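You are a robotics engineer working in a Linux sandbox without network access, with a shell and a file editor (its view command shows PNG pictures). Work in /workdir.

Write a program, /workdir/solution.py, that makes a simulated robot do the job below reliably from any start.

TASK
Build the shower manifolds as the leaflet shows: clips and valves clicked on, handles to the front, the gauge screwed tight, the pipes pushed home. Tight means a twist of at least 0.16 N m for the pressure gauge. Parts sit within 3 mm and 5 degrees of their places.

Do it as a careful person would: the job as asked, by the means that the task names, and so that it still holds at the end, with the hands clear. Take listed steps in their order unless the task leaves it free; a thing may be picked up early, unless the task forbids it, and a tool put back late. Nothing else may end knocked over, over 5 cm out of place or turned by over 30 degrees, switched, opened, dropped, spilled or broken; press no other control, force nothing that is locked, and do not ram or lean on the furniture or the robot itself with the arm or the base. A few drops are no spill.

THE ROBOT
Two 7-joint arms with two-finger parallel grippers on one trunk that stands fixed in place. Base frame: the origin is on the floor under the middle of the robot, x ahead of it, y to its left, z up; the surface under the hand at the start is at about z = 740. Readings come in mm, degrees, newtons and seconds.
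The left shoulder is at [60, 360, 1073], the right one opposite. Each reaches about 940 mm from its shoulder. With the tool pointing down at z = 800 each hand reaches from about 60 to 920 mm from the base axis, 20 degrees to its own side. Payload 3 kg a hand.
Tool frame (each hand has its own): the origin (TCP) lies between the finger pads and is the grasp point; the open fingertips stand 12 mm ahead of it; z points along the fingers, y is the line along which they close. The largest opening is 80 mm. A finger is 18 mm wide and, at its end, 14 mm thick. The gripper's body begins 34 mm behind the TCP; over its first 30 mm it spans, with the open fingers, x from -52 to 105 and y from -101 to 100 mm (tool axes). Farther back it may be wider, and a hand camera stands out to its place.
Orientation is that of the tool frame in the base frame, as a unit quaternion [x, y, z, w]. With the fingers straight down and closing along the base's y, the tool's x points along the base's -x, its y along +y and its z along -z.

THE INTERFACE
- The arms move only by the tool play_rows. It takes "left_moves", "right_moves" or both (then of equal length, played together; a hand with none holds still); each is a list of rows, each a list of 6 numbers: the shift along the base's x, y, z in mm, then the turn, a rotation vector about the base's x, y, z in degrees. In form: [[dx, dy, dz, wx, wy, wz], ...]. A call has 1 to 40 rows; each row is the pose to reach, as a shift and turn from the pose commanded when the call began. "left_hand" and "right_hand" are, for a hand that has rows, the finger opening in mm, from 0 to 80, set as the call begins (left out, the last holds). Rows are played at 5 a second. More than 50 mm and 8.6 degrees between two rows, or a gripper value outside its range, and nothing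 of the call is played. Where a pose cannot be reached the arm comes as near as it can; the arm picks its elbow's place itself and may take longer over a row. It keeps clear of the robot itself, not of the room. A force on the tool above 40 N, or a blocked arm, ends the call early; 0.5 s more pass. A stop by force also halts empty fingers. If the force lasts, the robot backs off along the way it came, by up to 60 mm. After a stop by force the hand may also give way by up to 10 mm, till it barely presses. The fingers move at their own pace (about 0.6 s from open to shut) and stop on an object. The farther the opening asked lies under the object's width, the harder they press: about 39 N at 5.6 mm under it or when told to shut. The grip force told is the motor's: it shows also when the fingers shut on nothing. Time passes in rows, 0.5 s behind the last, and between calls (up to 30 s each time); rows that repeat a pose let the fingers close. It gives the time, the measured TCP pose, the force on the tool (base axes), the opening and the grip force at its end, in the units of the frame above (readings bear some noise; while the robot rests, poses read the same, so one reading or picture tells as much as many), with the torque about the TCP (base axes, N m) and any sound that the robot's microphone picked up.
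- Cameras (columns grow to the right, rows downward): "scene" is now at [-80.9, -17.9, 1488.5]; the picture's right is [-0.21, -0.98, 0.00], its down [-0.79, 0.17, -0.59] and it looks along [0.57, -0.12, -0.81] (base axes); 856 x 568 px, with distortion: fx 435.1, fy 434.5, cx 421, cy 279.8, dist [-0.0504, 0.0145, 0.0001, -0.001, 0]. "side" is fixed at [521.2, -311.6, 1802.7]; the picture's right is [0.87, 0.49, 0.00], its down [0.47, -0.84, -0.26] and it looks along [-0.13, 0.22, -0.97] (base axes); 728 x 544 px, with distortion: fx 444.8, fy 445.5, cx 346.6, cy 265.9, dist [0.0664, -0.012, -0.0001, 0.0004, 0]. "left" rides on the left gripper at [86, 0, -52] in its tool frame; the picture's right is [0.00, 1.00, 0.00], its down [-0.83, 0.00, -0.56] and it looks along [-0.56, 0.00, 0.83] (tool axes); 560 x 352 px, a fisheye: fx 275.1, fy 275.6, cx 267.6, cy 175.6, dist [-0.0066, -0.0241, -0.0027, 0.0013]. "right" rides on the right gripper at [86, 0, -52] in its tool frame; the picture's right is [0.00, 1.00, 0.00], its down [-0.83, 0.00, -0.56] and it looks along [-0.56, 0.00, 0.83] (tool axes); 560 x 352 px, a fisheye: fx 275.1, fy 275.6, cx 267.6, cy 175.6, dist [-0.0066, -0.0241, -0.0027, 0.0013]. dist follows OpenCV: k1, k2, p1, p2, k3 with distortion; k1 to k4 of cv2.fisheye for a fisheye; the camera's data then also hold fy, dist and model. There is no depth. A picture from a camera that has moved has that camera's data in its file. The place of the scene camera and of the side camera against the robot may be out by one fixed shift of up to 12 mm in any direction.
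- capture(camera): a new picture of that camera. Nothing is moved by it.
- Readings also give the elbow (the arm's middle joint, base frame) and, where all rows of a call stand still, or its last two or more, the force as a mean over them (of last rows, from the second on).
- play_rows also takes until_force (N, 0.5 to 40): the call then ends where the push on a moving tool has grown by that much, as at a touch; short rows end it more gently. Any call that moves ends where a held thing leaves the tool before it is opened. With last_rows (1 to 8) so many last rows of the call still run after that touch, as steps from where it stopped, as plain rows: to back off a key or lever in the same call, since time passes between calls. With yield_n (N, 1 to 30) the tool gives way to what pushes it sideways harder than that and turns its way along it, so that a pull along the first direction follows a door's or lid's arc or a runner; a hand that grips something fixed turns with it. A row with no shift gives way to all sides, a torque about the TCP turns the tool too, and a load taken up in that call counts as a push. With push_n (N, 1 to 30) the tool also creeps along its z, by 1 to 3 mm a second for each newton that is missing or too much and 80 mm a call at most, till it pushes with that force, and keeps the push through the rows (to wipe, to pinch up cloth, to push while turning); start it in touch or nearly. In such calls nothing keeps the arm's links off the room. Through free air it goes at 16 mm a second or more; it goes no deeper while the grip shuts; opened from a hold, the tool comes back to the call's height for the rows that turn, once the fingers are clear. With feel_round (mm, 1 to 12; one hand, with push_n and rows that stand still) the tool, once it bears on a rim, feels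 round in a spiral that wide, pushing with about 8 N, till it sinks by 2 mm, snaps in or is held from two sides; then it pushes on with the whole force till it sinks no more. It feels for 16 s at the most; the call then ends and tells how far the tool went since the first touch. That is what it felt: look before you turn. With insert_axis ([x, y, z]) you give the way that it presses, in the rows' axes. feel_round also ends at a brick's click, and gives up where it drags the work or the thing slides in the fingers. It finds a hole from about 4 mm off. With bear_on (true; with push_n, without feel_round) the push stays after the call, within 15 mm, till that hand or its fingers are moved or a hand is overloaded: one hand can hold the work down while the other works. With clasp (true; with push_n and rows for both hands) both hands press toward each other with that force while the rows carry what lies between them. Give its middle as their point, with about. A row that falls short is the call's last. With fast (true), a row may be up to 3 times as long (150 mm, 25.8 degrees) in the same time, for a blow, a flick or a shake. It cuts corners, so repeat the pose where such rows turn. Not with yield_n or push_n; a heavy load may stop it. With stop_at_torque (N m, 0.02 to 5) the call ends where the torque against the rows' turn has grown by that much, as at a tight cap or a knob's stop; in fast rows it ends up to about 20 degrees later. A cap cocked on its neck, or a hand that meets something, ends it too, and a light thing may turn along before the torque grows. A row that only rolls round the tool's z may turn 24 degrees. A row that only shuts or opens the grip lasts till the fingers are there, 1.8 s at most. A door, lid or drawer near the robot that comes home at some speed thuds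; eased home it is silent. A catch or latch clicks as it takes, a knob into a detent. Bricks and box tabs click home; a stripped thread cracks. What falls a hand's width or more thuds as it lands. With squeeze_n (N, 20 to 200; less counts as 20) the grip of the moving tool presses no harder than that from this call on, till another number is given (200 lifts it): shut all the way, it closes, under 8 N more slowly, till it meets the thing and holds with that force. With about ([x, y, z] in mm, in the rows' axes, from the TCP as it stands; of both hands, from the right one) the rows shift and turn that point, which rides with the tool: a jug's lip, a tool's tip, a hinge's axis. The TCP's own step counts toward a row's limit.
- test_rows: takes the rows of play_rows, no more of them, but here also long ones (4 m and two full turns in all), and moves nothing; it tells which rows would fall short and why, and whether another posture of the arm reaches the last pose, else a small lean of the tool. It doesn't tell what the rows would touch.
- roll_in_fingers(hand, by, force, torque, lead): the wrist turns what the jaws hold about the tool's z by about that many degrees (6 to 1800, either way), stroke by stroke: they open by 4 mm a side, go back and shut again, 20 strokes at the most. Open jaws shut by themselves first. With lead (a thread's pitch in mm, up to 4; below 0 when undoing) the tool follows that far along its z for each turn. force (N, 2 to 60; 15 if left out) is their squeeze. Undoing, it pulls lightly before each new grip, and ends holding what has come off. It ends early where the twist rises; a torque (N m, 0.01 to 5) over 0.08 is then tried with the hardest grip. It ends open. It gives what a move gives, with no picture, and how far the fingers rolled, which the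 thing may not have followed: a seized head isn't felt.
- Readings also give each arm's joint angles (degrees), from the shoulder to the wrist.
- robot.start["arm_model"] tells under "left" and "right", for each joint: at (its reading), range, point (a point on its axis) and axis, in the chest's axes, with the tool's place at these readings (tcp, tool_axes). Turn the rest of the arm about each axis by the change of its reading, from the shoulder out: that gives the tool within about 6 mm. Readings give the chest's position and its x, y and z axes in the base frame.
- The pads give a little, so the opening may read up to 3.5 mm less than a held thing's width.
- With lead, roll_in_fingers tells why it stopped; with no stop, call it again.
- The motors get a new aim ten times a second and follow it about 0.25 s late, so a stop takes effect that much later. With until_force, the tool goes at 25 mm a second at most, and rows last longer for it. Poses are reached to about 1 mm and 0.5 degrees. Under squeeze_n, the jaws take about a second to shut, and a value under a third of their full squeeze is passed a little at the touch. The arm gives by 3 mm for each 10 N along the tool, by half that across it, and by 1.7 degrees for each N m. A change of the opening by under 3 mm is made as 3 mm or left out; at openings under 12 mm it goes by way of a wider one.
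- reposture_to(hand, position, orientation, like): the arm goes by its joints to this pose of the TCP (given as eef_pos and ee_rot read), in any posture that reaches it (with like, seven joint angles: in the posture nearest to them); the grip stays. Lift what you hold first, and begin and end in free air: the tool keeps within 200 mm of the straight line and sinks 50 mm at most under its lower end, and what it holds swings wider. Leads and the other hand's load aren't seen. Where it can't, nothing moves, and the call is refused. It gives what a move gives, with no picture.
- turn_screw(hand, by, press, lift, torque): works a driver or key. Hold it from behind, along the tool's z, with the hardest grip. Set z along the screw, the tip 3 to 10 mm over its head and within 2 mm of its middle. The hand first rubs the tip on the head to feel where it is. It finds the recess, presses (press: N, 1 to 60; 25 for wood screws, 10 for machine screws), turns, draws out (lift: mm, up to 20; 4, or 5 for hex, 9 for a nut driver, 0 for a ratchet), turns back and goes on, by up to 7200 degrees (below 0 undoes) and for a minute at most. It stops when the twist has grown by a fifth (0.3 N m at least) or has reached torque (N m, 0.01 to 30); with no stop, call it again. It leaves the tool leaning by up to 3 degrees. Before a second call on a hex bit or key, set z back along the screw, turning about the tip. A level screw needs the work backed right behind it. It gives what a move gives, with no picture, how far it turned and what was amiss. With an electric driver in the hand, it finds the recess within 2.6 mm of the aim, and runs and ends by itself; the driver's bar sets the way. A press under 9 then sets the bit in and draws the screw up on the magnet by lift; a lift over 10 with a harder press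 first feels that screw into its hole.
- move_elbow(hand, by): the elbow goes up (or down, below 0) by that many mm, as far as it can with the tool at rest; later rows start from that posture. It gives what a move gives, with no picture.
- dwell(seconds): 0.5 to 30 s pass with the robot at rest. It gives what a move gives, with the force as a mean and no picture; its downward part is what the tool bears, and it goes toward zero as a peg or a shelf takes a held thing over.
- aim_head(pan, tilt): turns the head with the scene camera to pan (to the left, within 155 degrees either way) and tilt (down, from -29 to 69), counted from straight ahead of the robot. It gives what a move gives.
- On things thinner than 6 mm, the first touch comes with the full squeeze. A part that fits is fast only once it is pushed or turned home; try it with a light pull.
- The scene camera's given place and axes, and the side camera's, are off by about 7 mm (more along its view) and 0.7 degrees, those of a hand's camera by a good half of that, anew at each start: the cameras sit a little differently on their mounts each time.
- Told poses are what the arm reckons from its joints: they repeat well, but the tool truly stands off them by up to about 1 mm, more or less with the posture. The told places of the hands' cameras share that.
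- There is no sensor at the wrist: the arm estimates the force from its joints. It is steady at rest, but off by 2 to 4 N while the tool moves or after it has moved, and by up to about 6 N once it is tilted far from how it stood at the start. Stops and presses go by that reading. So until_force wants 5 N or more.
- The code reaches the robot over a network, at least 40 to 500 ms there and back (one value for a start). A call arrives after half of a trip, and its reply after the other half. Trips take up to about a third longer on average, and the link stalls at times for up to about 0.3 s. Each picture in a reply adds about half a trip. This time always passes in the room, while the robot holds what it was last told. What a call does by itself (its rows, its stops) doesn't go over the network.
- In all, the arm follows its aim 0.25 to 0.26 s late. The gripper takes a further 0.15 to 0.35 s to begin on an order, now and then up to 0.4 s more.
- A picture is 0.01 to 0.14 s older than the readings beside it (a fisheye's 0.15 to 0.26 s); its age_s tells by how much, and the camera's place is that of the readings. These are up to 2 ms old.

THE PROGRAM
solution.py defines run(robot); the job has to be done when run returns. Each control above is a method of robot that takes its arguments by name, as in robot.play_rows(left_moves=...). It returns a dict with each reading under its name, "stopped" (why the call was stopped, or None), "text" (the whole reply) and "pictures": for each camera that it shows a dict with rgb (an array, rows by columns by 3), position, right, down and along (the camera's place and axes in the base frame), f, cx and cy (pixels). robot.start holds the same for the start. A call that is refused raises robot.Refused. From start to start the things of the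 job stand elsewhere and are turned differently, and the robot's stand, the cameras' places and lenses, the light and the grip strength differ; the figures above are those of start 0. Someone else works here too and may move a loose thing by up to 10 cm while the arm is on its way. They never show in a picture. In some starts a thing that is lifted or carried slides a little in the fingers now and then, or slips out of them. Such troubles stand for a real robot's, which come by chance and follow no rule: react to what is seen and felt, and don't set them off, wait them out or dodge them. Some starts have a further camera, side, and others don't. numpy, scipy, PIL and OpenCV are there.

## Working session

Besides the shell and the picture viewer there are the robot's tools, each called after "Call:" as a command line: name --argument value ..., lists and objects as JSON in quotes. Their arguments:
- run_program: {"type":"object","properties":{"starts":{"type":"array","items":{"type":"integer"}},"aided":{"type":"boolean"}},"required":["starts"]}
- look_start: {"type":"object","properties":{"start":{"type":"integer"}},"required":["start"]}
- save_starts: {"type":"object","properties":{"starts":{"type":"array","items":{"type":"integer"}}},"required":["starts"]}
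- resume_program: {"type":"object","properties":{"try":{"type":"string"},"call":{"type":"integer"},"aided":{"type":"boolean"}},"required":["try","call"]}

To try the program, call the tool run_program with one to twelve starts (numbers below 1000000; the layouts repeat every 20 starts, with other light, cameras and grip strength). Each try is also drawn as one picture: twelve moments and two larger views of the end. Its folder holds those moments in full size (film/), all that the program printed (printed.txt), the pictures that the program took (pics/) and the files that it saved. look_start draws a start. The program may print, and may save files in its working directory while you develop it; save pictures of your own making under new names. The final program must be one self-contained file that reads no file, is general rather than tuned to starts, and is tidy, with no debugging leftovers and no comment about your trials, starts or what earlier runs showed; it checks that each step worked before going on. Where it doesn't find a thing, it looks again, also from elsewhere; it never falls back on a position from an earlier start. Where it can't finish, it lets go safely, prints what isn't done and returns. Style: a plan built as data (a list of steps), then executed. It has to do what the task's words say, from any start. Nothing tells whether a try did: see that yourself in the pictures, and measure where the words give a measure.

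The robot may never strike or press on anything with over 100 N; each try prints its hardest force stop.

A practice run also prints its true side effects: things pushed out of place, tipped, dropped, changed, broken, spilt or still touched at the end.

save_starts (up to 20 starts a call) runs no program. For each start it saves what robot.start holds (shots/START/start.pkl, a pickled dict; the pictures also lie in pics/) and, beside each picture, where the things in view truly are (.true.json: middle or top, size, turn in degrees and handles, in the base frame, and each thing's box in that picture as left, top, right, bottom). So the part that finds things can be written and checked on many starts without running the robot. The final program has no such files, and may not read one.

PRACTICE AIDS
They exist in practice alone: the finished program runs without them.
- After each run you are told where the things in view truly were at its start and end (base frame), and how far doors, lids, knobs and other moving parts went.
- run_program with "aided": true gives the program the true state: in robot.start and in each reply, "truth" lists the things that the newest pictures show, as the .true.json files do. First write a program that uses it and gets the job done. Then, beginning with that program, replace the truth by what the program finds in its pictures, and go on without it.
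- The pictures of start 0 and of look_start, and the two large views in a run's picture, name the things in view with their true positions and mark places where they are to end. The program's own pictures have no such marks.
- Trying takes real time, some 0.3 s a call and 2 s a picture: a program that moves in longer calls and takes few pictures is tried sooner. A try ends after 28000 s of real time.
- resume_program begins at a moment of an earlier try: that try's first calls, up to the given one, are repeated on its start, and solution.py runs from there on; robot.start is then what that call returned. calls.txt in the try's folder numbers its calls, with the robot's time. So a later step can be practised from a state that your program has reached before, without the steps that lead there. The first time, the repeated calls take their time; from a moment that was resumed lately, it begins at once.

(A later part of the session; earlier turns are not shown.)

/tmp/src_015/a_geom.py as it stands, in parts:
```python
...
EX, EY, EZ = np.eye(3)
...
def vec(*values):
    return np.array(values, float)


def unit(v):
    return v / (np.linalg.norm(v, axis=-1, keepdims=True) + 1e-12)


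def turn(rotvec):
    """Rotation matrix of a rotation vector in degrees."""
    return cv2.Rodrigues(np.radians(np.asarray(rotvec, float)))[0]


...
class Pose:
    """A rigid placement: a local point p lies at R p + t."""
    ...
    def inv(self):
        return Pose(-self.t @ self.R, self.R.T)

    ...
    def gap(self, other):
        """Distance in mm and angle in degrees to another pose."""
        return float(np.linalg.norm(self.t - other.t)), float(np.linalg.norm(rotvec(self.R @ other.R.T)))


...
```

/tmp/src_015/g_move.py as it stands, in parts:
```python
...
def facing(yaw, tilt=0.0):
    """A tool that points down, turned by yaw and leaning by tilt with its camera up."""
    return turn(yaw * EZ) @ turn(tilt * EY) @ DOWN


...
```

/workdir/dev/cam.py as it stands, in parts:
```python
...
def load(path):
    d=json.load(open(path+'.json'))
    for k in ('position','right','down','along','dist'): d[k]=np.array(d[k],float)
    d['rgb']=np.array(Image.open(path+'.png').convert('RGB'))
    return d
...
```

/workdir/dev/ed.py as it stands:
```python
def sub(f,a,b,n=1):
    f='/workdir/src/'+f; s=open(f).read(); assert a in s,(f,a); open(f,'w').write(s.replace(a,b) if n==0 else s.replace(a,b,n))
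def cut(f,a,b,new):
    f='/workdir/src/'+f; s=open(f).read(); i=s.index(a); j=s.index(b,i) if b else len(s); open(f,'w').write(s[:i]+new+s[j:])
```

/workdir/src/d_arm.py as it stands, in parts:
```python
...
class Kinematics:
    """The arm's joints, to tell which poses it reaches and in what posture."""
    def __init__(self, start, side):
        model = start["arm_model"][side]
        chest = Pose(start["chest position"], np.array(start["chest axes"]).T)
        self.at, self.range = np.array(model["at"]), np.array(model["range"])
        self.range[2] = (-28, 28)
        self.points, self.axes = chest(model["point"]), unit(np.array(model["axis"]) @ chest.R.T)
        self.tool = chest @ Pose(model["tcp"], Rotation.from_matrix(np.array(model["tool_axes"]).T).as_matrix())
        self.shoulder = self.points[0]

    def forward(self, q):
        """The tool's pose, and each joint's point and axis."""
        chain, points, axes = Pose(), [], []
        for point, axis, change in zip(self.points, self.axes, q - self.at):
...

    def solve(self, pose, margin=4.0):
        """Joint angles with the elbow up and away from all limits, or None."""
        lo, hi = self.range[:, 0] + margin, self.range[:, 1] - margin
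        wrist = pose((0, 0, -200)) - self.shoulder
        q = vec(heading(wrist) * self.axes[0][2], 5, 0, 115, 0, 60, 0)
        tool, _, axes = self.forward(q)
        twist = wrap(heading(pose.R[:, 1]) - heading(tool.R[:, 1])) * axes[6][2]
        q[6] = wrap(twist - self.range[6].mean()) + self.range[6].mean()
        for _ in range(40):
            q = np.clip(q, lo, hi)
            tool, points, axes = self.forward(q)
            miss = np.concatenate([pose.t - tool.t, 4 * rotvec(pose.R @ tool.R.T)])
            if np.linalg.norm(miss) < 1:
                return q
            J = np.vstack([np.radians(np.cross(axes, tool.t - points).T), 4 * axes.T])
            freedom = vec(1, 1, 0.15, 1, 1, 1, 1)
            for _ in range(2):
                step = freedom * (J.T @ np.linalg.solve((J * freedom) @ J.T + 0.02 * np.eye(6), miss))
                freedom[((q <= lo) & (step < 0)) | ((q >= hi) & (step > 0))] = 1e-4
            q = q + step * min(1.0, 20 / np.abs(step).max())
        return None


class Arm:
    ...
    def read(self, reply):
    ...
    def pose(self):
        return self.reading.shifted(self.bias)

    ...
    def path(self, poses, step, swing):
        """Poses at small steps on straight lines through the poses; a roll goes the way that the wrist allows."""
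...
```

Call:
run_program --starts '[3]' --aided true

```text
start 3: the program ran to its end; ended at 29 s after 165 calls; force stops 0; side effects: none; picture: runs/016_start3/film.png
truly, at the start (base frame, mm): hot manifold middle [434.0, 238.0, 785.0], turned 0.0 degrees; red pipe tail middle [538.0, -410.0, 797.0], turned -89.0 degrees; red pipe tail middle [539.0, -485.0, 797.0], turned -89.0 degrees; cold manifold middle [434.0, 157.0, 785.0], turned 0.0 degrees; blue pipe tail middle [463.0, -410.0, 797.0], turned -89.0 degrees; blue pipe tail middle [464.0, -485.0, 797.0], turned -89.0 degrees; blue pipe tail middle [465.0, -560.0, 797.0], turned -89.0 degrees; red push-fit valve middle [381.0, -411.0, 784.0], turned -89.0 degrees; red push-fit valve middle [381.0, -486.0, 784.0], turned -89.0 degrees; blue push-fit valve middle [301.0, -412.0, 784.0], turned -89.0 degrees; blue push-fit valve middle [284.0, -463.0, 763.0], turned 124.0 degrees; blue push-fit valve middle [302.0, -562.0, 784.0], turned -89.0 degrees; saddle clip middle [320.0, 80.0, 767.0], turned -90.0 degrees; saddle clip middle [388.0, 67.0, 760.0], turned 117.0 degrees; saddle clip middle [480.0, 80.0, 767.0], turned -90.0 degrees; saddle clip middle [560.0, 80.0, 767.0], turned -90.0 degrees
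truly, at the end (base frame, mm): hot manifold middle [434.0, 238.0, 785.0], turned 0.0 degrees; red pipe tail middle [538.0, -410.0, 797.0], turned -89.0 degrees; red pipe tail middle [539.0, -485.0, 797.0], turned -89.0 degrees; cold manifold middle [434.0, 157.0, 785.0], turned 0.0 degrees; blue pipe tail middle [463.0, -410.0, 797.0], turned -89.0 degrees; blue pipe tail middle [464.0, -485.0, 797.0], turned -89.0 degrees; blue pipe tail middle [465.0, -560.0, 797.0], turned -89.0 degrees; red push-fit valve middle [381.0, -411.0, 784.0], turned -89.0 degrees; red push-fit valve middle [381.0, -486.0, 784.0], turned -89.0 degrees; blue push-fit valve middle [301.0, -412.0, 784.0], turned -89.0 degrees; blue push-fit valve middle [284.0, -463.0, 763.0], turned 124.0 degrees; blue push-fit valve middle [302.0, -562.0, 784.0], turned -89.0 degrees; saddle clip middle [320.0, 80.0, 767.0], turned -90.0 degrees; saddle clip middle [388.0, 67.0, 760.0], turned 117.0 degrees; saddle clip middle [480.0, 80.0, 767.0], turned -90.0 degrees; saddle clip middle [560.0, 80.0, 767.0], turned -90.0 degrees
-25 34 900 .. .X .X .X pX pX pX pX pX pX 
-25 34 850 .. .X .X .X pX pX pX pX pX XX 
-25 34 800 .. .X .X .X pX pX pX p. X. X. 
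-25 34 765 .. .. .. .. p. p. p. p. X. X. 
-25 -56 900 .. .X .X .X pX pX pX pX pX pX 
-25 -56 850 .. .X .X .X pX pX pX pX pX XX 
-25 -56 800 .. .X .X .X pX pX pX pX XX XX 
-25 -56 765 .. .. .. .. .. p. p. p. X. X. 
25 34 900 .. .X .X .X pX pX pX pX pX XX 
25 34 850 .. .X .X .X pX pX pX pX XX XX 
25 34 800 .. .X .X .X pX pX pX XX XX XX 
25 34 765 .. .. .. .. p. p. X. X. X. X. 
25 -56 900 .. .X .X .X pX pX pX pX pX XX 
25 -56 850 .. .X .X .X pX pX pX pX pX XX 
25 -56 800 .. .X .X .X pX pX pX XX XX XX 
25 -56 765 .. .. .. .. p. p. p. X. X. X. 
right hand would fall short: row 4, 5, 6, 7 (row 4: joint 4 at its end (1 is at the shoulder); short by 20.0 mm and 0.0 degrees; no clear posture reaches the last pose from here)
short [-65.1 -98.5  79.5 173.7  80.2  99.7 -72.8] [1.2, -39.9, 1041.1] [41.2 61.4 11.4]
```

```bash
cd /workdir && python3 - <<'E'
import sys; sys.path.insert(0,'dev')
from ed import *
sub('d_arm.py','''        self.shoulder = self.points[0]
''','''        self.shoulder = self.points[0]
        tool, points, _ = self.forward(vec(0, 0, 0, 168, 0, 90, 0))
        wrist = tool.inv()(points[5])
        self.folded, self.wrist = np.linalg.norm(points[5] - self.shoulder), (np.hypot(*wrist[:2]), -wrist[2])
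''')
sub('d_arm.py','''    def solve(self, pose, margin=4.0):''','''    def eased(self, pose):
        """The pose, leaning as far as it takes to keep the wrist from coming nearer to the shoulder than the elbow folds."""
        out = unit((pose.t - self.shoulder) * vec(1, 1, 0))
        for lean in range(40):
            R = turn(lean * np.cross(EZ, out)) @ pose.R
            z = R[:, 2]
            wrist = pose.t - self.wrist[0] * unit(out - (out @ z) * z) - self.wrist[1] * z
            if np.linalg.norm(wrist - self.shoulder) >= self.folded or z[2] > -0.5:
                break
        return Pose(pose.t, R)

    def solve(self, pose, margin=4.0):''')
E
cat > /tmp/t.py <<'E'
exec(open('/workdir/dev/dv.py').read())
st=pickle.load(open('/workdir/shots/3/start.pkl','rb')); k=Kinematics(st,'right'); print(k.folded,k.wrist,k.points[:2])
for head in (-25,25,70):
  d=turn(head*EZ)@EX
  for R in (facing(34),facing(-56,12),facing(124,-24)):
    for z in (950,850,800,765):
        row=''
        for r in range(370,130,-30):
            T=Pose(vec(*(k.shoulder+r*d)[:2],z),R); E=k.eased(T); q=k.solve(E); row+=f"{E.gap(T)[1]:3.0f}/{'---' if q is None else int(q[3])} "
        if z in(850,765): print(head,z,row)
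E
python3 /tmp/t.py
```

```text
246.72178990645492 (np.float64(88.0422786916375), np.float64(206.97686932612294)) [[  60.04 -359.98 1072.8 ]
 [  60.04 -359.98 1072.8 ]]
-25 850   0/161   0/167   7/167  15/167  23/167  30/167  38/167  39/--- 
-25 765   0/158   0/163   2/167  11/167  19/167  27/167  34/167  39/169 
-25 850   0/154   0/159   0/165   4/167  12/167  20/167  28/167  36/167 
-25 765   0/152   0/157   0/162   0/166   8/167  16/167  23/167  31/167 
-25 850   0/146   0/152   0/157   0/163   1/167   9/167  16/168  24/168 
-25 765   0/144   0/150   0/155   0/160   0/165   4/167  12/167  19/167 
25 850   0/161   0/167   7/167  15/167  23/167  30/167  38/167  39/--- 
25 765   0/158   0/163   2/167  11/167  19/167  27/167  34/167  39/169 
25 850   0/158   0/164   4/167  12/167  20/167  28/167  35/168  39/--- 
25 765   0/153   0/157   0/161   7/165  16/166  23/167  31/167  38/167 
25 850   0/155   0/160   0/165   7/167  15/167  23/168  31/168  39/168 
25 765   0/150   0/154   0/158   0/162   9/165  17/166  24/168  31/169 
70 850   0/161   0/167   7/167  15/167  23/167  30/167  38/167  39/--- 
70 765   0/158   0/163   2/167  11/167  19/167  27/167  34/167  39/169 
70 850   0/163   5/166  14/167  22/167  29/167  37/167  39/---  39/--- 
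70 765   0/151   0/154   7/161  17/165  25/166  33/167  39/168  39/--- 
70 850   0/160  10/164  19/166  27/167  35/167  39/170  39/---  39/--- 
70 765   0/150   0/154  10/159  21/163  30/165  38/166  39/170  39/--- 
```

```bash
cd /workdir && wc -l src/*.py && cat src/d_arm.py
```

```text
  209 src/a_geom.py
  108 src/b_models.py
  185 src/c_vision.py
  217 src/d_arm.py
  301 src/e_find.py
  108 src/f_bench.py
  123 src/g_move.py
  105 src/h_survey.py
  270 src/i_hold.py
  202 src/j_handle.py
  231 src/k_mount.py
   57 src/z_plan.py
 2116 total
# ---------------------------------------------------------------- the arms

class Trouble(Exception):
    """A step went wrong in a way that another attempt may mend."""


class Lost(Trouble):
    """A part is not where it should be."""

    def __init__(self, message, where):
        super().__init__(message)
        self.where = where


class Kinematics:
    """The arm's joints, to tell which poses it reaches and in what posture."""

    def __init__(self, start, side):
        model = start["arm_model"][side]
        chest = Pose(start["chest position"], np.array(start["chest axes"]).T)
        self.at, self.range = np.array(model["at"]), np.array(model["range"])
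        self.range[2] = (-28, 28)
        self.points, self.axes = chest(model["point"]), unit(np.array(model["axis"]) @ chest.R.T)
        self.tool = chest @ Pose(model["tcp"], Rotation.from_matrix(np.array(model["tool_axes"]).T).as_matrix())
        self.shoulder = self.points[0]
        tool, points, _ = self.forward(vec(0, 0, 0, 168, 0, 90, 0))
        wrist = tool.inv()(points[5])
        self.folded, self.wrist = np.linalg.norm(points[5] - self.shoulder), (np.hypot(*wrist[:2]), -wrist[2])

    def forward(self, q):
        """The tool's pose, and each joint's point and axis."""
        chain, points, axes = Pose(), [], []
        for point, axis, change in zip(self.points, self.axes, q - self.at):
            points.append(chain(point))
            axes.append(chain.R @ axis)
            R = turn(axis * change)
            chain = chain @ Pose(point - R @ point, R)
        return chain @ self.tool, np.array(points), np.array(axes)

    def eased(self, pose):
        """The pose, leaning as far as it takes to keep the wrist from coming nearer to the shoulder than the elbow folds."""
        out = unit((pose.t - self.shoulder) * vec(1, 1, 0))
        for lean in range(40):
            R = turn(lean * np.cross(EZ, out)) @ pose.R
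            z = R[:, 2]
            wrist = pose.t - self.wrist[0] * unit(out - (out @ z) * z) - self.wrist[1] * z
            if np.linalg.norm(wrist - self.shoulder) >= self.folded or z[2] > -0.5:
                break
        return Pose(pose.t, R)

    def solve(self, pose, margin=4.0):
        """Joint angles with the elbow up and away from all limits, or None."""
        lo, hi = self.range[:, 0] + margin, self.range[:, 1] - margin
        wrist = pose((0, 0, -200)) - self.shoulder
        q = vec(heading(wrist) * self.axes[0][2], 5, 0, 115, 0, 60, 0)
        tool, _, axes = self.forward(q)
        twist = wrap(heading(pose.R[:, 1]) - heading(tool.R[:, 1])) * axes[6][2]
        q[6] = wrap(twist - self.range[6].mean()) + self.range[6].mean()
        for _ in range(40):
            q = np.clip(q, lo, hi)
            tool, points, axes = self.forward(q)
            miss = np.concatenate([pose.t - tool.t, 4 * rotvec(pose.R @ tool.R.T)])
            if np.linalg.norm(miss) < 1:
                return q
            J = np.vstack([np.radians(np.cross(axes, tool.t - points).T), 4 * axes.T])
            freedom = vec(1, 1, 0.15, 1, 1, 1, 1)
            for _ in range(2):
                step = freedom * (J.T @ np.linalg.solve((J * freedom) @ J.T + 0.02 * np.eye(6), miss))
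                freedom[((q <= lo) & (step < 0)) | ((q >= hi) & (step > 0))] = 1e-4
            q = q + step * min(1.0, 20 / np.abs(step).max())
        return None


class Arm:
    """One arm. Poses are those of the tool as its own camera places it among the things."""

    def __init__(self, robot, side):
        self.robot, self.side = robot, side
        self.kin = Kinematics(robot.start, side)
        self.outward = 1.0 if side == "left" else -1.0
        self.mount, self.shift, self.bias = Pose(), np.zeros(3), np.zeros(3)
        self.part, self.hold, self.grip, self.doubt = None, None, None, 1.0
        self.looks, self.clicks = 0, 0
        self.read(robot.start)
        self.aim = self.reading

    def read(self, reply):
        def get(name):
            return np.array(reply[f"{self.side}_{name}"], float)

        self.reading = Pose(get("eef_pos"), Rotation.from_quat(get("ee_rot")).as_matrix())
        self.force = get("mean force") if f"{self.side}_mean force" in reply else get("force")
        self.torque, self.joints, self.opening = get("wrist_torque"), get("joint angles"), float(get("opening"))
        self.reply = reply
        self.clicks += any(line.startswith("heard") and ("snap" in line or "click" in line)
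                           for line in reply["text"].splitlines())
        if self.part and self.opening < max(self.hold.width - 8, self.hold.width / 2):
            part, self.part, self.aim = self.part, None, self.reading
            note_move(self, "SLIP")  #DEV
            raise Lost(f"the {part} slipped out of the fingers", self.pose.t)

    @property
    def pose(self):
        return self.reading.shifted(self.bias)

    @property
    def goal(self):
        return self.aim.shifted(self.bias)

    def path(self, poses, step, swing):
        """Poses at small steps on straight lines through the poses; a roll goes the way that the wrist allows."""
        steps = []
        for last, target in zip(poses, poses[1:]):
            d, w = target.t - last.t, rotvec(target.R @ last.R.T)
            joints = self.kin.solve(target) if np.linalg.norm(w) > 100 else None
            if joints is not None:
                roll = (w @ last.R[:, 2]) * (self.kin.forward(self.joints)[2][6] @ self.reading.R[:, 2])
                if abs(self.joints[6] + roll - joints[6]) > 200:
                    w = w - 360 * unit(w)
            n = int(np.ceil(max(np.linalg.norm(d) / step, np.linalg.norm(w) / swing, 1)))
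            steps += [last.nudged(np.concatenate([d, w]) * i / n) for i in range(1, n + 1)]
        return steps

    def rows(self, poses):
        """Rows for poses, with the turn carried on smoothly past half a circle."""
        rows, before = [], np.zeros(3)
        for p in poses:
            w = rotvec(p.R @ self.goal.R.T)
            before = min((w, w - 360 * unit(w)), key=lambda c: np.linalg.norm(c - before))
            rows.append([round(float(c), 3) for c in (*(p.t - self.goal.t), *before)])
        return rows

    def move(self, *targets, step=40.0, swing=8.0, rest=1, opening=None, **options):
        """Goes through the targets in straight lines. Returns why it stopped early, or None."""
        poses = self.path([self.goal, *(targets or [self.goal])], step, swing)
        poses += poses[-1:] * rest
        if opening is not None:
            options[f"{self.side}_hand"] = float(np.clip(opening, 0, 80))
        while poses:
            batch, poses = poses[:40], poses[40:]
            self.read(self.robot.play_rows(**{f"{self.side}_moves": self.rows(batch)}, **options))
            self.aim = batch[-1].shifted(-self.bias)
            note_move(self, options)  #DEV
            off, turned = self.reading.gap(self.aim)
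            if self.reply["stopped"] or {"push_n", "yield_n"} & set(options) or off > 3 or turned > 2.5:
                self.aim = self.reading
                return self.reply["stopped"] or (None if {"push_n", "yield_n"} & set(options) else "short")
        return None

    def withdraw(self, shift):
        """Moves away by the shift, also where a push was still on."""
        target = self.pose.shifted(shift)
        if self.move(target, step=20) and self.pose.gap(target)[0] > 6:
            self.move(target, step=20)

    def take(self, part, hold, doubt=1.0):
        """Shuts the fingers on the part; doubt scales how far it may sit from where the hold has it."""
        if self.move(opening=0, rest=0):
            self.move(opening=0, rest=0)
        if not hold.width - 5 < self.opening < hold.width + 3:
            self.move(opening=hold.opening, rest=0)
            raise Lost(f"the fingers missed the {part}", self.pose.t)
        self.part, self.hold, self.grip, self.doubt = part, hold, hold.tool.inv(), doubt

    def release(self):
        self.part = None
        self.move(opening=self.hold.opening, rest=0)

    def can_follow(self, *targets):
        rows = self.rows(self.path([self.goal, *targets], 120, 25))
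        if len(rows) > 40:
            return False
        reply = self.robot.test_rows(**{f"{self.side}_moves": rows})
        if "short" in reply["text"]: log("  test", self.side, reply["text"][:400])  #DEV
        return "short" not in reply["text"]

    def reposture(self, pose):
        """Goes to the pose by the joints, if it can into the posture with the elbow up."""
        joints, target = self.kin.solve(pose), pose.shifted(-self.bias)
        orientation = Rotation.from_matrix(target.R).as_quat().tolist()
        for posture in ([] if joints is None else [{"like": joints.tolist()}]) + [{}]:
            try:
                self.read(self.robot.reposture_to(hand=self.side, position=target.t.tolist(), orientation=orientation, **posture))
            except self.robot.Refused:
                log("  reposture refused", posture)  #DEV
                continue
            self.aim = self.reading
            note_move(self, {"reposture": posture})  #DEV
            return
        raise Trouble(f"the {self.side} arm cannot change its posture")

    def look(self):
        """A picture from this hand's camera, taken while the tool is free."""
        reply = self.robot.capture(camera=self.side)
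        self.truth = reply.get("truth")  #DEV
        picture = dict(reply["pictures"][self.side])
        picture["position"] = np.asarray(picture["position"]) + self.shift
        view = View(picture, self.mount)
        view.tool = view.told @ CAMERA.inv()
        view.blockers = placed(hand_solids(self.opening, 1.5)[:5], view.tool)
        self.looks += 1
        self.bias += (view.tool.t - self.reading.t - self.bias) / min(self.looks, 8)
        note_view(self, view)  #DEV
        self.aim = view.tool.shifted(-self.bias)
        return view

    def at_ease(self, pose):
        """The pose, moved toward or away from the shoulder to where the wrist can turn freely."""
        out = (pose.t - self.kin.shoulder) * vec(1, 1, 0)
        return pose.shifted(unit(out) * np.clip(np.linalg.norm(out), 430, 620) - out)

    def viewpoint(self, spot, distance, yaw, tilt):
        """The tool pose at which the camera looks at the spot; tilt 34 looks straight down."""
        R = turn(yaw * EZ) @ turn(tilt * EY) @ DOWN
        return Pose(spot - R @ CAMERA((0, 0, distance)), R)
```

```bash
cd /workdir && cat src/g_move.py src/i_hold.py
```

```text
# ---------------------------------------------------------------- moving about

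MARGIN = 14.0


class Space:
    """The room that one hand has, with the part that it holds."""

    def __init__(self, bench, points):
        self.bench, self.points = bench, points

    def room(self, solids, far=25.0):
        """The least gap between the solids and anything else."""
        corners = np.vstack([s.corners() for s in solids])
        lo, hi = corners.min(0) - far, corners.max(0) + far
        near = self.points[self.points[:, 2] > lo[2]]
        near = near[((near > lo) & (near < hi)).all(1)]
        gap = min(far, float((corners[:, 2] - self.bench.floor(corners)).min()) + 3)
        return clearance(near, solids, gap) if len(near) else gap


def outfit(pose, opening, part=None, grip=None):
    """The solids of a hand at a pose, with those of the part in it."""
    return placed(hand_solids(opening), pose) + (placed(part.shape, pose @ grip) if part else [])


def raised(pose, height):
    return Pose((pose.t[0], pose.t[1], max(height, pose.t[2])), pose.R)


def facing(yaw, tilt=0.0):
    """A tool that points down, turned by yaw and leaning by tilt with its camera up."""
    return turn(yaw * EZ) @ turn(tilt * EY) @ DOWN


class Crew:
    """The robot with its two arms at the bench."""

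    def __init__(self, robot):
        self.robot, self.bench = robot, None
        self.arms = {side: Arm(robot, side) for side in ("left", "right")}
        self.done, self.sought, self.failed = set(), None, []

    def other(self, arm):
        return self.arms["left" if arm.side == "right" else "right"]

    def nearest(self, point):
        return self.arms["left" if point[1] > 0 else "right"]

    def forget(self, part):
        """Takes the part off the bench's lists; if it was mounted, its step is to be done again."""
        if part.step:
            del self.bench.mounted[part.step.name]
            self.done.discard(part.step.name)
            part.step = None
        else:
            self.bench.loose.remove(part)

    def space(self, arm):
        mate = self.other(arm)
        hand = surface_points(outfit(mate.pose, mate.opening, mate.part, mate.grip), 9.0)
        return Space(self.bench, np.vstack([self.bench.obstacles(), hand]))

    def park(self, arm):
        x, y, _ = self.bench.plate.t
        aside = Pose((np.clip(x - 30, 430, 520), y + 470 * arm.outward, self.bench.table + 250), DOWN)
        if arm.goal.gap(aside)[0] > 30:
            self.fly(arm, aside)

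    def travel(self, arm, target, opening=None):
        """Goes to the target, with the other hand out of the way unless it holds something."""
        if not self.other(arm).part:
            self.park(self.other(arm))
        self.sought = (arm, target)
        self.fly(arm, target, opening)

    def fly(self, arm, target, opening=None):
        """Up as far as needed, across and down to the target; if need be by a detour, on which the posture may change."""
        space, start, width = self.space(arm), arm.goal, max(arm.opening, opening or 0)

        def leg(a, b):
            for height in np.arange(max(a.t[2], b.t[2]), self.bench.table + 460, 15):
                ends = [raised(a, height), raised(b, height)]
                if all(space.room(outfit(p, width, arm.part, arm.grip), MARGIN) >= MARGIN for p in arm.path(ends, 18, 9)):
                    return ends
            raise Trouble(f"no free way for the {arm.side} hand")

        def pruned(*poses):
            return [p for before, p in zip((arm.goal, *poses), poses) if max(p.gap(before)) > 0.5] or poses[-1:]

        route = pruned(*leg(start, target), target)
        if not arm.can_follow(*route):
            first, second = arm.at_ease(start), arm.at_ease(target)
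            out, across, back = leg(start, first), leg(first, second), leg(second, target)
            route = pruned(*out, *across, *back, target)
            if not arm.can_follow(*route):
                height = max(across[0].t[2] + 60, self.bench.table + 280)
                arm.move(*pruned(*out, raised(first, height)))
                if arm.pose.t[2] < height - 40:
                    raise Trouble(f"the {arm.side} arm does not come up")
                arm.reposture(raised(second, height))
                route = pruned(*back, target)
        why = arm.move(*route, opening=opening)
        if why == "short" and arm.pose.gap(target)[0] < 25:
            why = arm.move(target)
        if why:
            raise Trouble(f"the {arm.side} arm stopped on its way ({why})")

    def glance(self, arm, spot, distance, yaw, tilt):
        """A picture of the spot; yaw counts toward the robot's middle."""
        space = Space(self.bench, self.bench.obstacles())
        for farther, more in ((0, 0), (0, 12), (0, -12), (60, 0), (0, 24), (60, 12), (60, -12)):
            pose = arm.viewpoint(spot, distance + farther, -arm.outward * yaw, tilt + more)
            if arm.kin.solve(pose) is not None and space.room(outfit(pose, 80)) > 15:
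                self.travel(arm, pose, opening=80)
                return [arm.look()]
        log("  no viewpoint", spot, distance, yaw, tilt)  #DEV
        return []

    def look_round(self, arm, spot, ways):
        return [view for way in ways for view in self.glance(arm, spot, *way)]


# ---------------------------------------------------------------- choosing grips

ENOUGH, LEAST = 6.0, 1.5
ROUND = range(0, 360, 15)
LEANS = (0, 12, -12, 24)


def crowding(gap):
    """What it costs to work with no more than this gap."""
    return 6 * (ENOUGH - min(gap, ENOUGH)) if gap >= LEAST else np.inf


class Hold:
    """A way to hold a part: the tool's pose in the part's frame and the width between the pads."""

    def __init__(self, tool, width, cost=0.0):
        self.tool, self.width, self.cost = tool, width, cost
        self.opening = min(width + 13, 80) if width else 0


def usable(kind, holds):
    """Those of the holds in which the open hand keeps clear of the part itself."""
    for hold in holds:
        hold.cost += crowding(clearance(hold.tool.inv()(POINTS[kind]), hand_solids(hold.opening), ENOUGH) + 1.5)
    return [hold for hold in holds if hold.cost < np.inf]


def from_above(at, width, yaws, leans=LEANS):
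    return [Hold(Pose(at, facing(yaw, lean)), width, abs(lean)) for yaw in yaws for lean in leans]


MOUNTING_HOLDS = {kind: usable(kind, holds) for kind, holds in {
    "manifold": from_above((-14, 0, 19), 24, (0, 180), (0, 10, -10)),
    "clip": from_above((0, 0, 28), 51, (90, -90)),
    "gauge": from_above((0, 0, 37), 50, ROUND, (0,)),
    "valve": from_above((0, 0, 58), 25.4, ROUND),
    "pipe": from_above((0, 0, 78), 15.5, ROUND)}.items()}

# Where else the pads can take a part: a point, the line along which they close (None: any across its axis), width, cost.
PINCHES = {
    "manifold": [((-14, 0, 12), EY, 24, 0), ((-14, 0, 12), EZ, 24, 0)],
    "clip": [((0, 0, 3), EX, 51, 0), ((0, 0, 18), EX, 51, 0), ((0, 0, 26), EY, 15.4, 5), ((0, 0, 27.4), EZ, 4.8, 10)]
    + [((x, 0, 12), line, width, 15) for x in (-23.4, 23.4) for line, width in ((EX, 3.9), (EY, 15.4))],
    "gauge": [((0, 0, 11), None, 21, 0), ((0, 0, 36), None, 50, 0)],
    "valve": [((0, 0, 4), None, 25.4, 0), ((0, 0, 60), None, 25.4, 0), ((0, 0, 32), EZ, 64, 5),
              ((-7.9, 0, 32), EX, 38.6, 20)],
    "pipe": [((0, 0, z), None, 15.5, 0) for z in (12, 30, 45, 60, 78)],
}

# The other poses, in a part's own frame, in which it looks the same; FREE_TURNING parts do at any turn as well.
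GUISES = {"manifold": [Pose()], "clip": [Pose(), level((0, 0, 0), 180)], "gauge": [Pose()],
          "valve": [Pose()], "pipe": [Pose(), Pose((0, 0, 90), turn(180 * EX))]}
FREE_TURNING = ("gauge", "pipe")


def upright_guises(kind):
    if kind in FREE_TURNING:
        return [level((0, 0, 0), yaw) for yaw in range(0, 360, 30)]
    return [guise for guise in GUISES[kind] if guise.R[2, 2] > 0]


def lacking(tool, width, bench):
    """How much higher the tool has to be for its fingertips to clear the floor."""
    tips = tool([(x, side * (width / 2 + y), 12) for x in (-9, 9) for side in (-1, 1) for y in (0, 18)])
    return max((bench.floor(tips) + 1 - tips[:, 2]).max(), 0)


def resting_holds(kind, pose, bench):
    """The holds from above that a part offers as it rests, with the fingertips off the floor."""
    holds, axis = [], pose.R[:, 2]
    for point, line, width, cost in PINCHES[kind]:
        if line is not None:
            lines = [(pose.R @ line, 0)]
        elif abs(axis[2]) > 0.9:
            lines = [(pose.R @ turn(yaw * EZ) @ EX, 0) for yaw in range(0, 180, 20)]
        else:
            lines = [(turn(roll * axis) @ unit(np.cross(axis, EZ)), abs(roll)) for roll in (0, 10, -10)]
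        for y, roll in [(side * y, roll) for y, roll in lines for side in (-1, 1) if abs(y[2]) < 0.5]:
            z = unit(y[2] * y - EZ)
            for lean in LEANS + (-24,):
                tool = Pose(pose(point), np.column_stack([np.cross(y, z), y, z]) @ turn(lean * EY))
                lack = lacking(tool, width, bench)
                if lack < 7.5:
                    holds.append(Hold(pose.inv() @ tool.shifted(lack * EZ), width, cost + abs(lean) + 2 * roll + lack))
    return usable(kind, holds)


def nearest_rest(kind, up):
    """The resting pose in which this direction of the part comes nearest to pointing up."""
    turns = upright_guises(kind) if kind in FREE_TURNING else [Pose()]
    guises = GUISES[kind] + [END_FOR_END] * (kind == "valve")
    return max((resting @ guise @ spin for resting, _, _ in RESTS[kind] for guise in guises for spin in turns),
               key=lambda pose: pose.R[2] @ up)


def backed(tool, distance):
    return tool.shifted(-distance * tool.R[:, 2])


def cheapest(options, surcharge):
    """Of (estimate, option) pairs the one that costs least with its surcharge: (cost, option)."""
    best = (np.inf, None)
    for estimate, option in sorted(options, key=lambda pair: pair[0]):
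        if estimate >= best[0]:
            break
        cost = estimate + surcharge(option)
        if cost < best[0]:
            best = (cost, option)
    return best


# A hand in a hold on a part that is at a pose.
Stance = namedtuple("Stance", "arm pose hold")
# How a part gets from one stance to another; if two hands share the work, they meet with the part at that pose.
Way = namedtuple("Way", "cost part start end meeting")


class Planner:
    """Finds ways to move one part among the others."""

    def __init__(self, crew, part, *without):
        self.crew, self.bench, self.part, self.known = crew, crew.bench, part, {}
        self.space = Space(self.bench, self.bench.obstacles(part, *without))

    def estimate(self, stance):
        """The cost of a stance as far as it is quickly told: a lean, a twisted wrist, the other arm's side."""
        arm, tool = stance.arm, stance.pose @ stance.hold.tool
        across = (self.bench.plate.t[1] - tool.t[1]) * arm.outward
        if across > 300 or tool.R[2, 2] > -0.7:
            return np.inf
        yaw = abs(wrap(heading(-tool.R[:, 0]) + 25 * arm.outward))
        return stance.hold.cost + 0.05 * yaw + 0.3 * max(yaw - 100, 0) + 0.3 * max(across - 130, 0)

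    def judge(self, stance):
        """The rest of its cost: want of room or reach, and having failed there before."""
        arm, tool = stance.arm, stance.pose @ stance.hold.tool
        cost = crowding(self.space.room(outfit(tool, stance.hold.opening), ENOUGH))
        for up in (0, 60, 110):
            joints = arm.kin.solve(tool.shifted(up * EZ)) if cost < np.inf else None
            if joints is None:
                return np.inf
            cost += max(joints[3] - 163, 0) + max(30 - joints[3], 0) / 2
        gaps = [pose.gap(tool) for who, pose in self.crew.failed if who is arm]
        return cost + 25 * sum(distance < 70 and turned < 20 for distance, turned in gaps)

    def surcharge(self, stances):
        total = 0.0
        for stance in stances:
            if total < np.inf and stance not in self.known:
                self.known[stance] = self.judge(stance)
            total += self.known.get(stance, 0.0)
        return total

    def best(self, stances, count=1):
        """The few cheapest of the stances that work, as (cost, stance)."""
        options, chosen = [(self.estimate(stance), stance) for stance in stances], []
        while len(chosen) < count:
            cost, stance = cheapest(options, lambda s: self.surcharge([s]))
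            if stance is None:
                break
            chosen.append((cost, stance))
            options = [option for option in options if option[1] is not stance]
        return chosen

    def direct(self, pose, seats):
        """One hand takes the part as it is to be mounted."""
        starts = [Stance(arm, pose @ guise, hold) for guise in GUISES[self.part.kind]
                  for arm in self.crew.arms.values() for hold in MOUNTING_HOLDS[self.part.kind]]
        options = [(first + self.estimate(end), (start, end)) for start in starts
                   if (first := self.estimate(start)) < np.inf for end in [start._replace(pose=s) for s in seats]]
        cost, stances = cheapest(options, self.surcharge)
        return Way(cost, self.part, *stances, None) if stances else None

    def handed_on(self, pose, seats):
        """One hand takes the part as it lies, and the other takes it over as it is to be mounted."""
        kind = self.part.kind
        for arm in sorted(self.crew.arms.values(), key=lambda a: (self.bench.plate.t[1] - pose.t[1]) * a.outward):
            starts = [Stance(arm, guise, hold) for guise in [pose @ g for g in GUISES[kind] if g.R[2, 2] < 0] + [pose]
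                      for hold in resting_holds(kind, guise, self.bench)
                      if np.linalg.norm(hold.tool.t - MOUNTING_HOLDS[kind][0].tool.t) > 23 and hold.tool.R[2, 0] < 0.5]
            starts = self.best(starts, 4)
            ends = [Stance(self.crew.other(arm), seat, hold) for seat in seats for hold in MOUNTING_HOLDS[kind]]
            ends = self.best(ends, 8) if starts else []
            pairs = [(first + second, start, end) for first, start in starts for second, end in ends]
            for cost, start, end in sorted(pairs, key=lambda pair: pair[0]):
                meeting = self.meeting(start, end)
                if meeting:
                    return Way(cost + 100, self.part, start, end, meeting)
        return None

    def meeting(self, *stances):
        """A pose of the part in the air at which both hands can hold it, or None."""
        left, right = sorted(stances, key=lambda stance: stance.arm.side)
        hands = [outfit(stance.hold.tool, stance.hold.opening) for stance in (left, right)]
        if clearance(surface_points(hands[0], 6.0), hands[1], ENOUGH) < 3:
            return None
        a, b = left.hold.tool.R[:, 2], right.hold.tool.R[:, 2]
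        y = unit(b - a)
        up = -(a + b) if angle(a, b) < 160 else left.hold.tool.R[:, 0]
        x = unit(np.cross(y, up))
        frame = np.array([x, y, np.cross(x, y)])
        for roll, pitch in ((0, 0), (15, 0), (-15, 0), (0, -25), (0, -60), (0, 25), (0, -90), (0, 90), (0, 180)):
            R = turn(pitch * EY) @ turn(roll * EX) @ frame
            for height in (130, 160, 190, 230, 270):
                for spot in ((470, 0), (470, -90), (470, 90)):
                    pose = Pose(vec(*spot, self.bench.table + height) - R @ MIDDLE[self.part.kind], R)
                    if (all(self.space.room(placed(hand, pose), 22) >= 22 for hand in hands)
                            and all(s.arm.kin.solve(backed(pose @ s.hold.tool, back), 12) is not None
                                    for s in stances for back in (0, 60))):
                        return pose
        return None

    def to_seat(self, pose, seats):
        return self.direct(pose, seats) or self.handed_on(pose, seats)

    def free_spots(self, avoid):
        """Level places on the trays and the plate with room about them, as (cost, point)."""
        bench, points = self.bench, self.space.points
        spots = [tray((x, y, 0)) for tray in bench.trays.values() for x in range(-120, 121, 15) for y in range(-75, 76, 15)]
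        spots = np.array(spots + [bench.plate((x, -142, 0)) for x in (-60, 0, 60)])
        low, tall = (cKDTree(points[points[:, 2] > bench.table + z, :2]).query(spots[:, :2])[0] for z in (14, 45))
        costs = 0.05 * np.linalg.norm(spots - self.part.middle, axis=1) + 2 * np.maximum(45 - low, 0)
        costs += 0.3 * np.maximum(120 - tall, 0)
        chosen = []
        for cost, spot in sorted(zip(costs, spots), key=lambda pair: pair[0]):
            if (len(chosen) < 12 and all(np.linalg.norm(spot - other) > 40 for _, other in chosen)
                    and (avoid is None or np.linalg.norm((spot - avoid)[:2]) > 140)):
                chosen.append((cost, spot))
        return chosen

    def put_aside(self, starts, seats=None, avoid=None, worst=30.0):
        """From one of the (cost, stance) pairs to a free spot: one from which it gets to a seat, or one far from a point."""
        options, spots = [], self.free_spots(avoid)
        for first, start in starts:
            resting = nearest_rest(self.part.kind, -start.hold.tool.R[:, 2])
            lack = lacking(Pose(spots[0][1]) @ resting @ start.hold.tool, start.hold.width, self.bench)
            for second, spot in spots:
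                ends = [start._replace(pose=level(spot + lack * EZ, yaw) @ resting) for yaw in range(0, 360, 30)]
                options += [(first + second + self.estimate(end), (start, end)) for end in ends]
        for cost, (start, end) in sorted(options, key=lambda pair: pair[0])[:300]:
            if (cost < np.inf and self.space.room(placed(self.part.shape, end.pose.shifted(3 * EZ)), ENOUGH) > 5
                    and self.surcharge([end]) < worst and (seats is None or self.to_seat(end.pose, seats))):
                return Way(cost, self.part, start, end, None)
        return None

    def aside(self, seats=None, avoid=None):
        """A way to move the part from where it rests to a free spot."""
        kind, pose = self.part.kind, self.part.pose
        holds = resting_holds(kind, pose, self.bench) + MOUNTING_HOLDS[kind]
        return self.put_aside(self.best([Stance(a, pose, h) for a in self.crew.arms.values() for h in holds], 3), seats, avoid)


def making_room(crew, parts, seats):
    """A way to shift one of the parts, or else a neighbour that hems it in, so that it can be mounted afterwards."""
    for part in parts:
        way = Planner(crew, part).aside(seats)
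        if way:
            return way
    pairs = [(np.linalg.norm((other.middle - part.middle)[:2]), part, other)
             for part in parts for other in crew.bench.loose if other is not part]
    pairs = [pair[1:] for pair in sorted(pairs, key=lambda pair: pair[0]) if pair[0] < 140]
    freeing = (pair for pair in pairs if Planner(crew, *pair).to_seat(pair[0].pose, seats))
    for candidates in (freeing, pairs):
        for part, other in candidates:
            way = Planner(crew, other).aside(avoid=part.middle)
            if way:
                return way
    raise Lost(f"no hand can get at a {parts[0]}", parts[0].middle)
```

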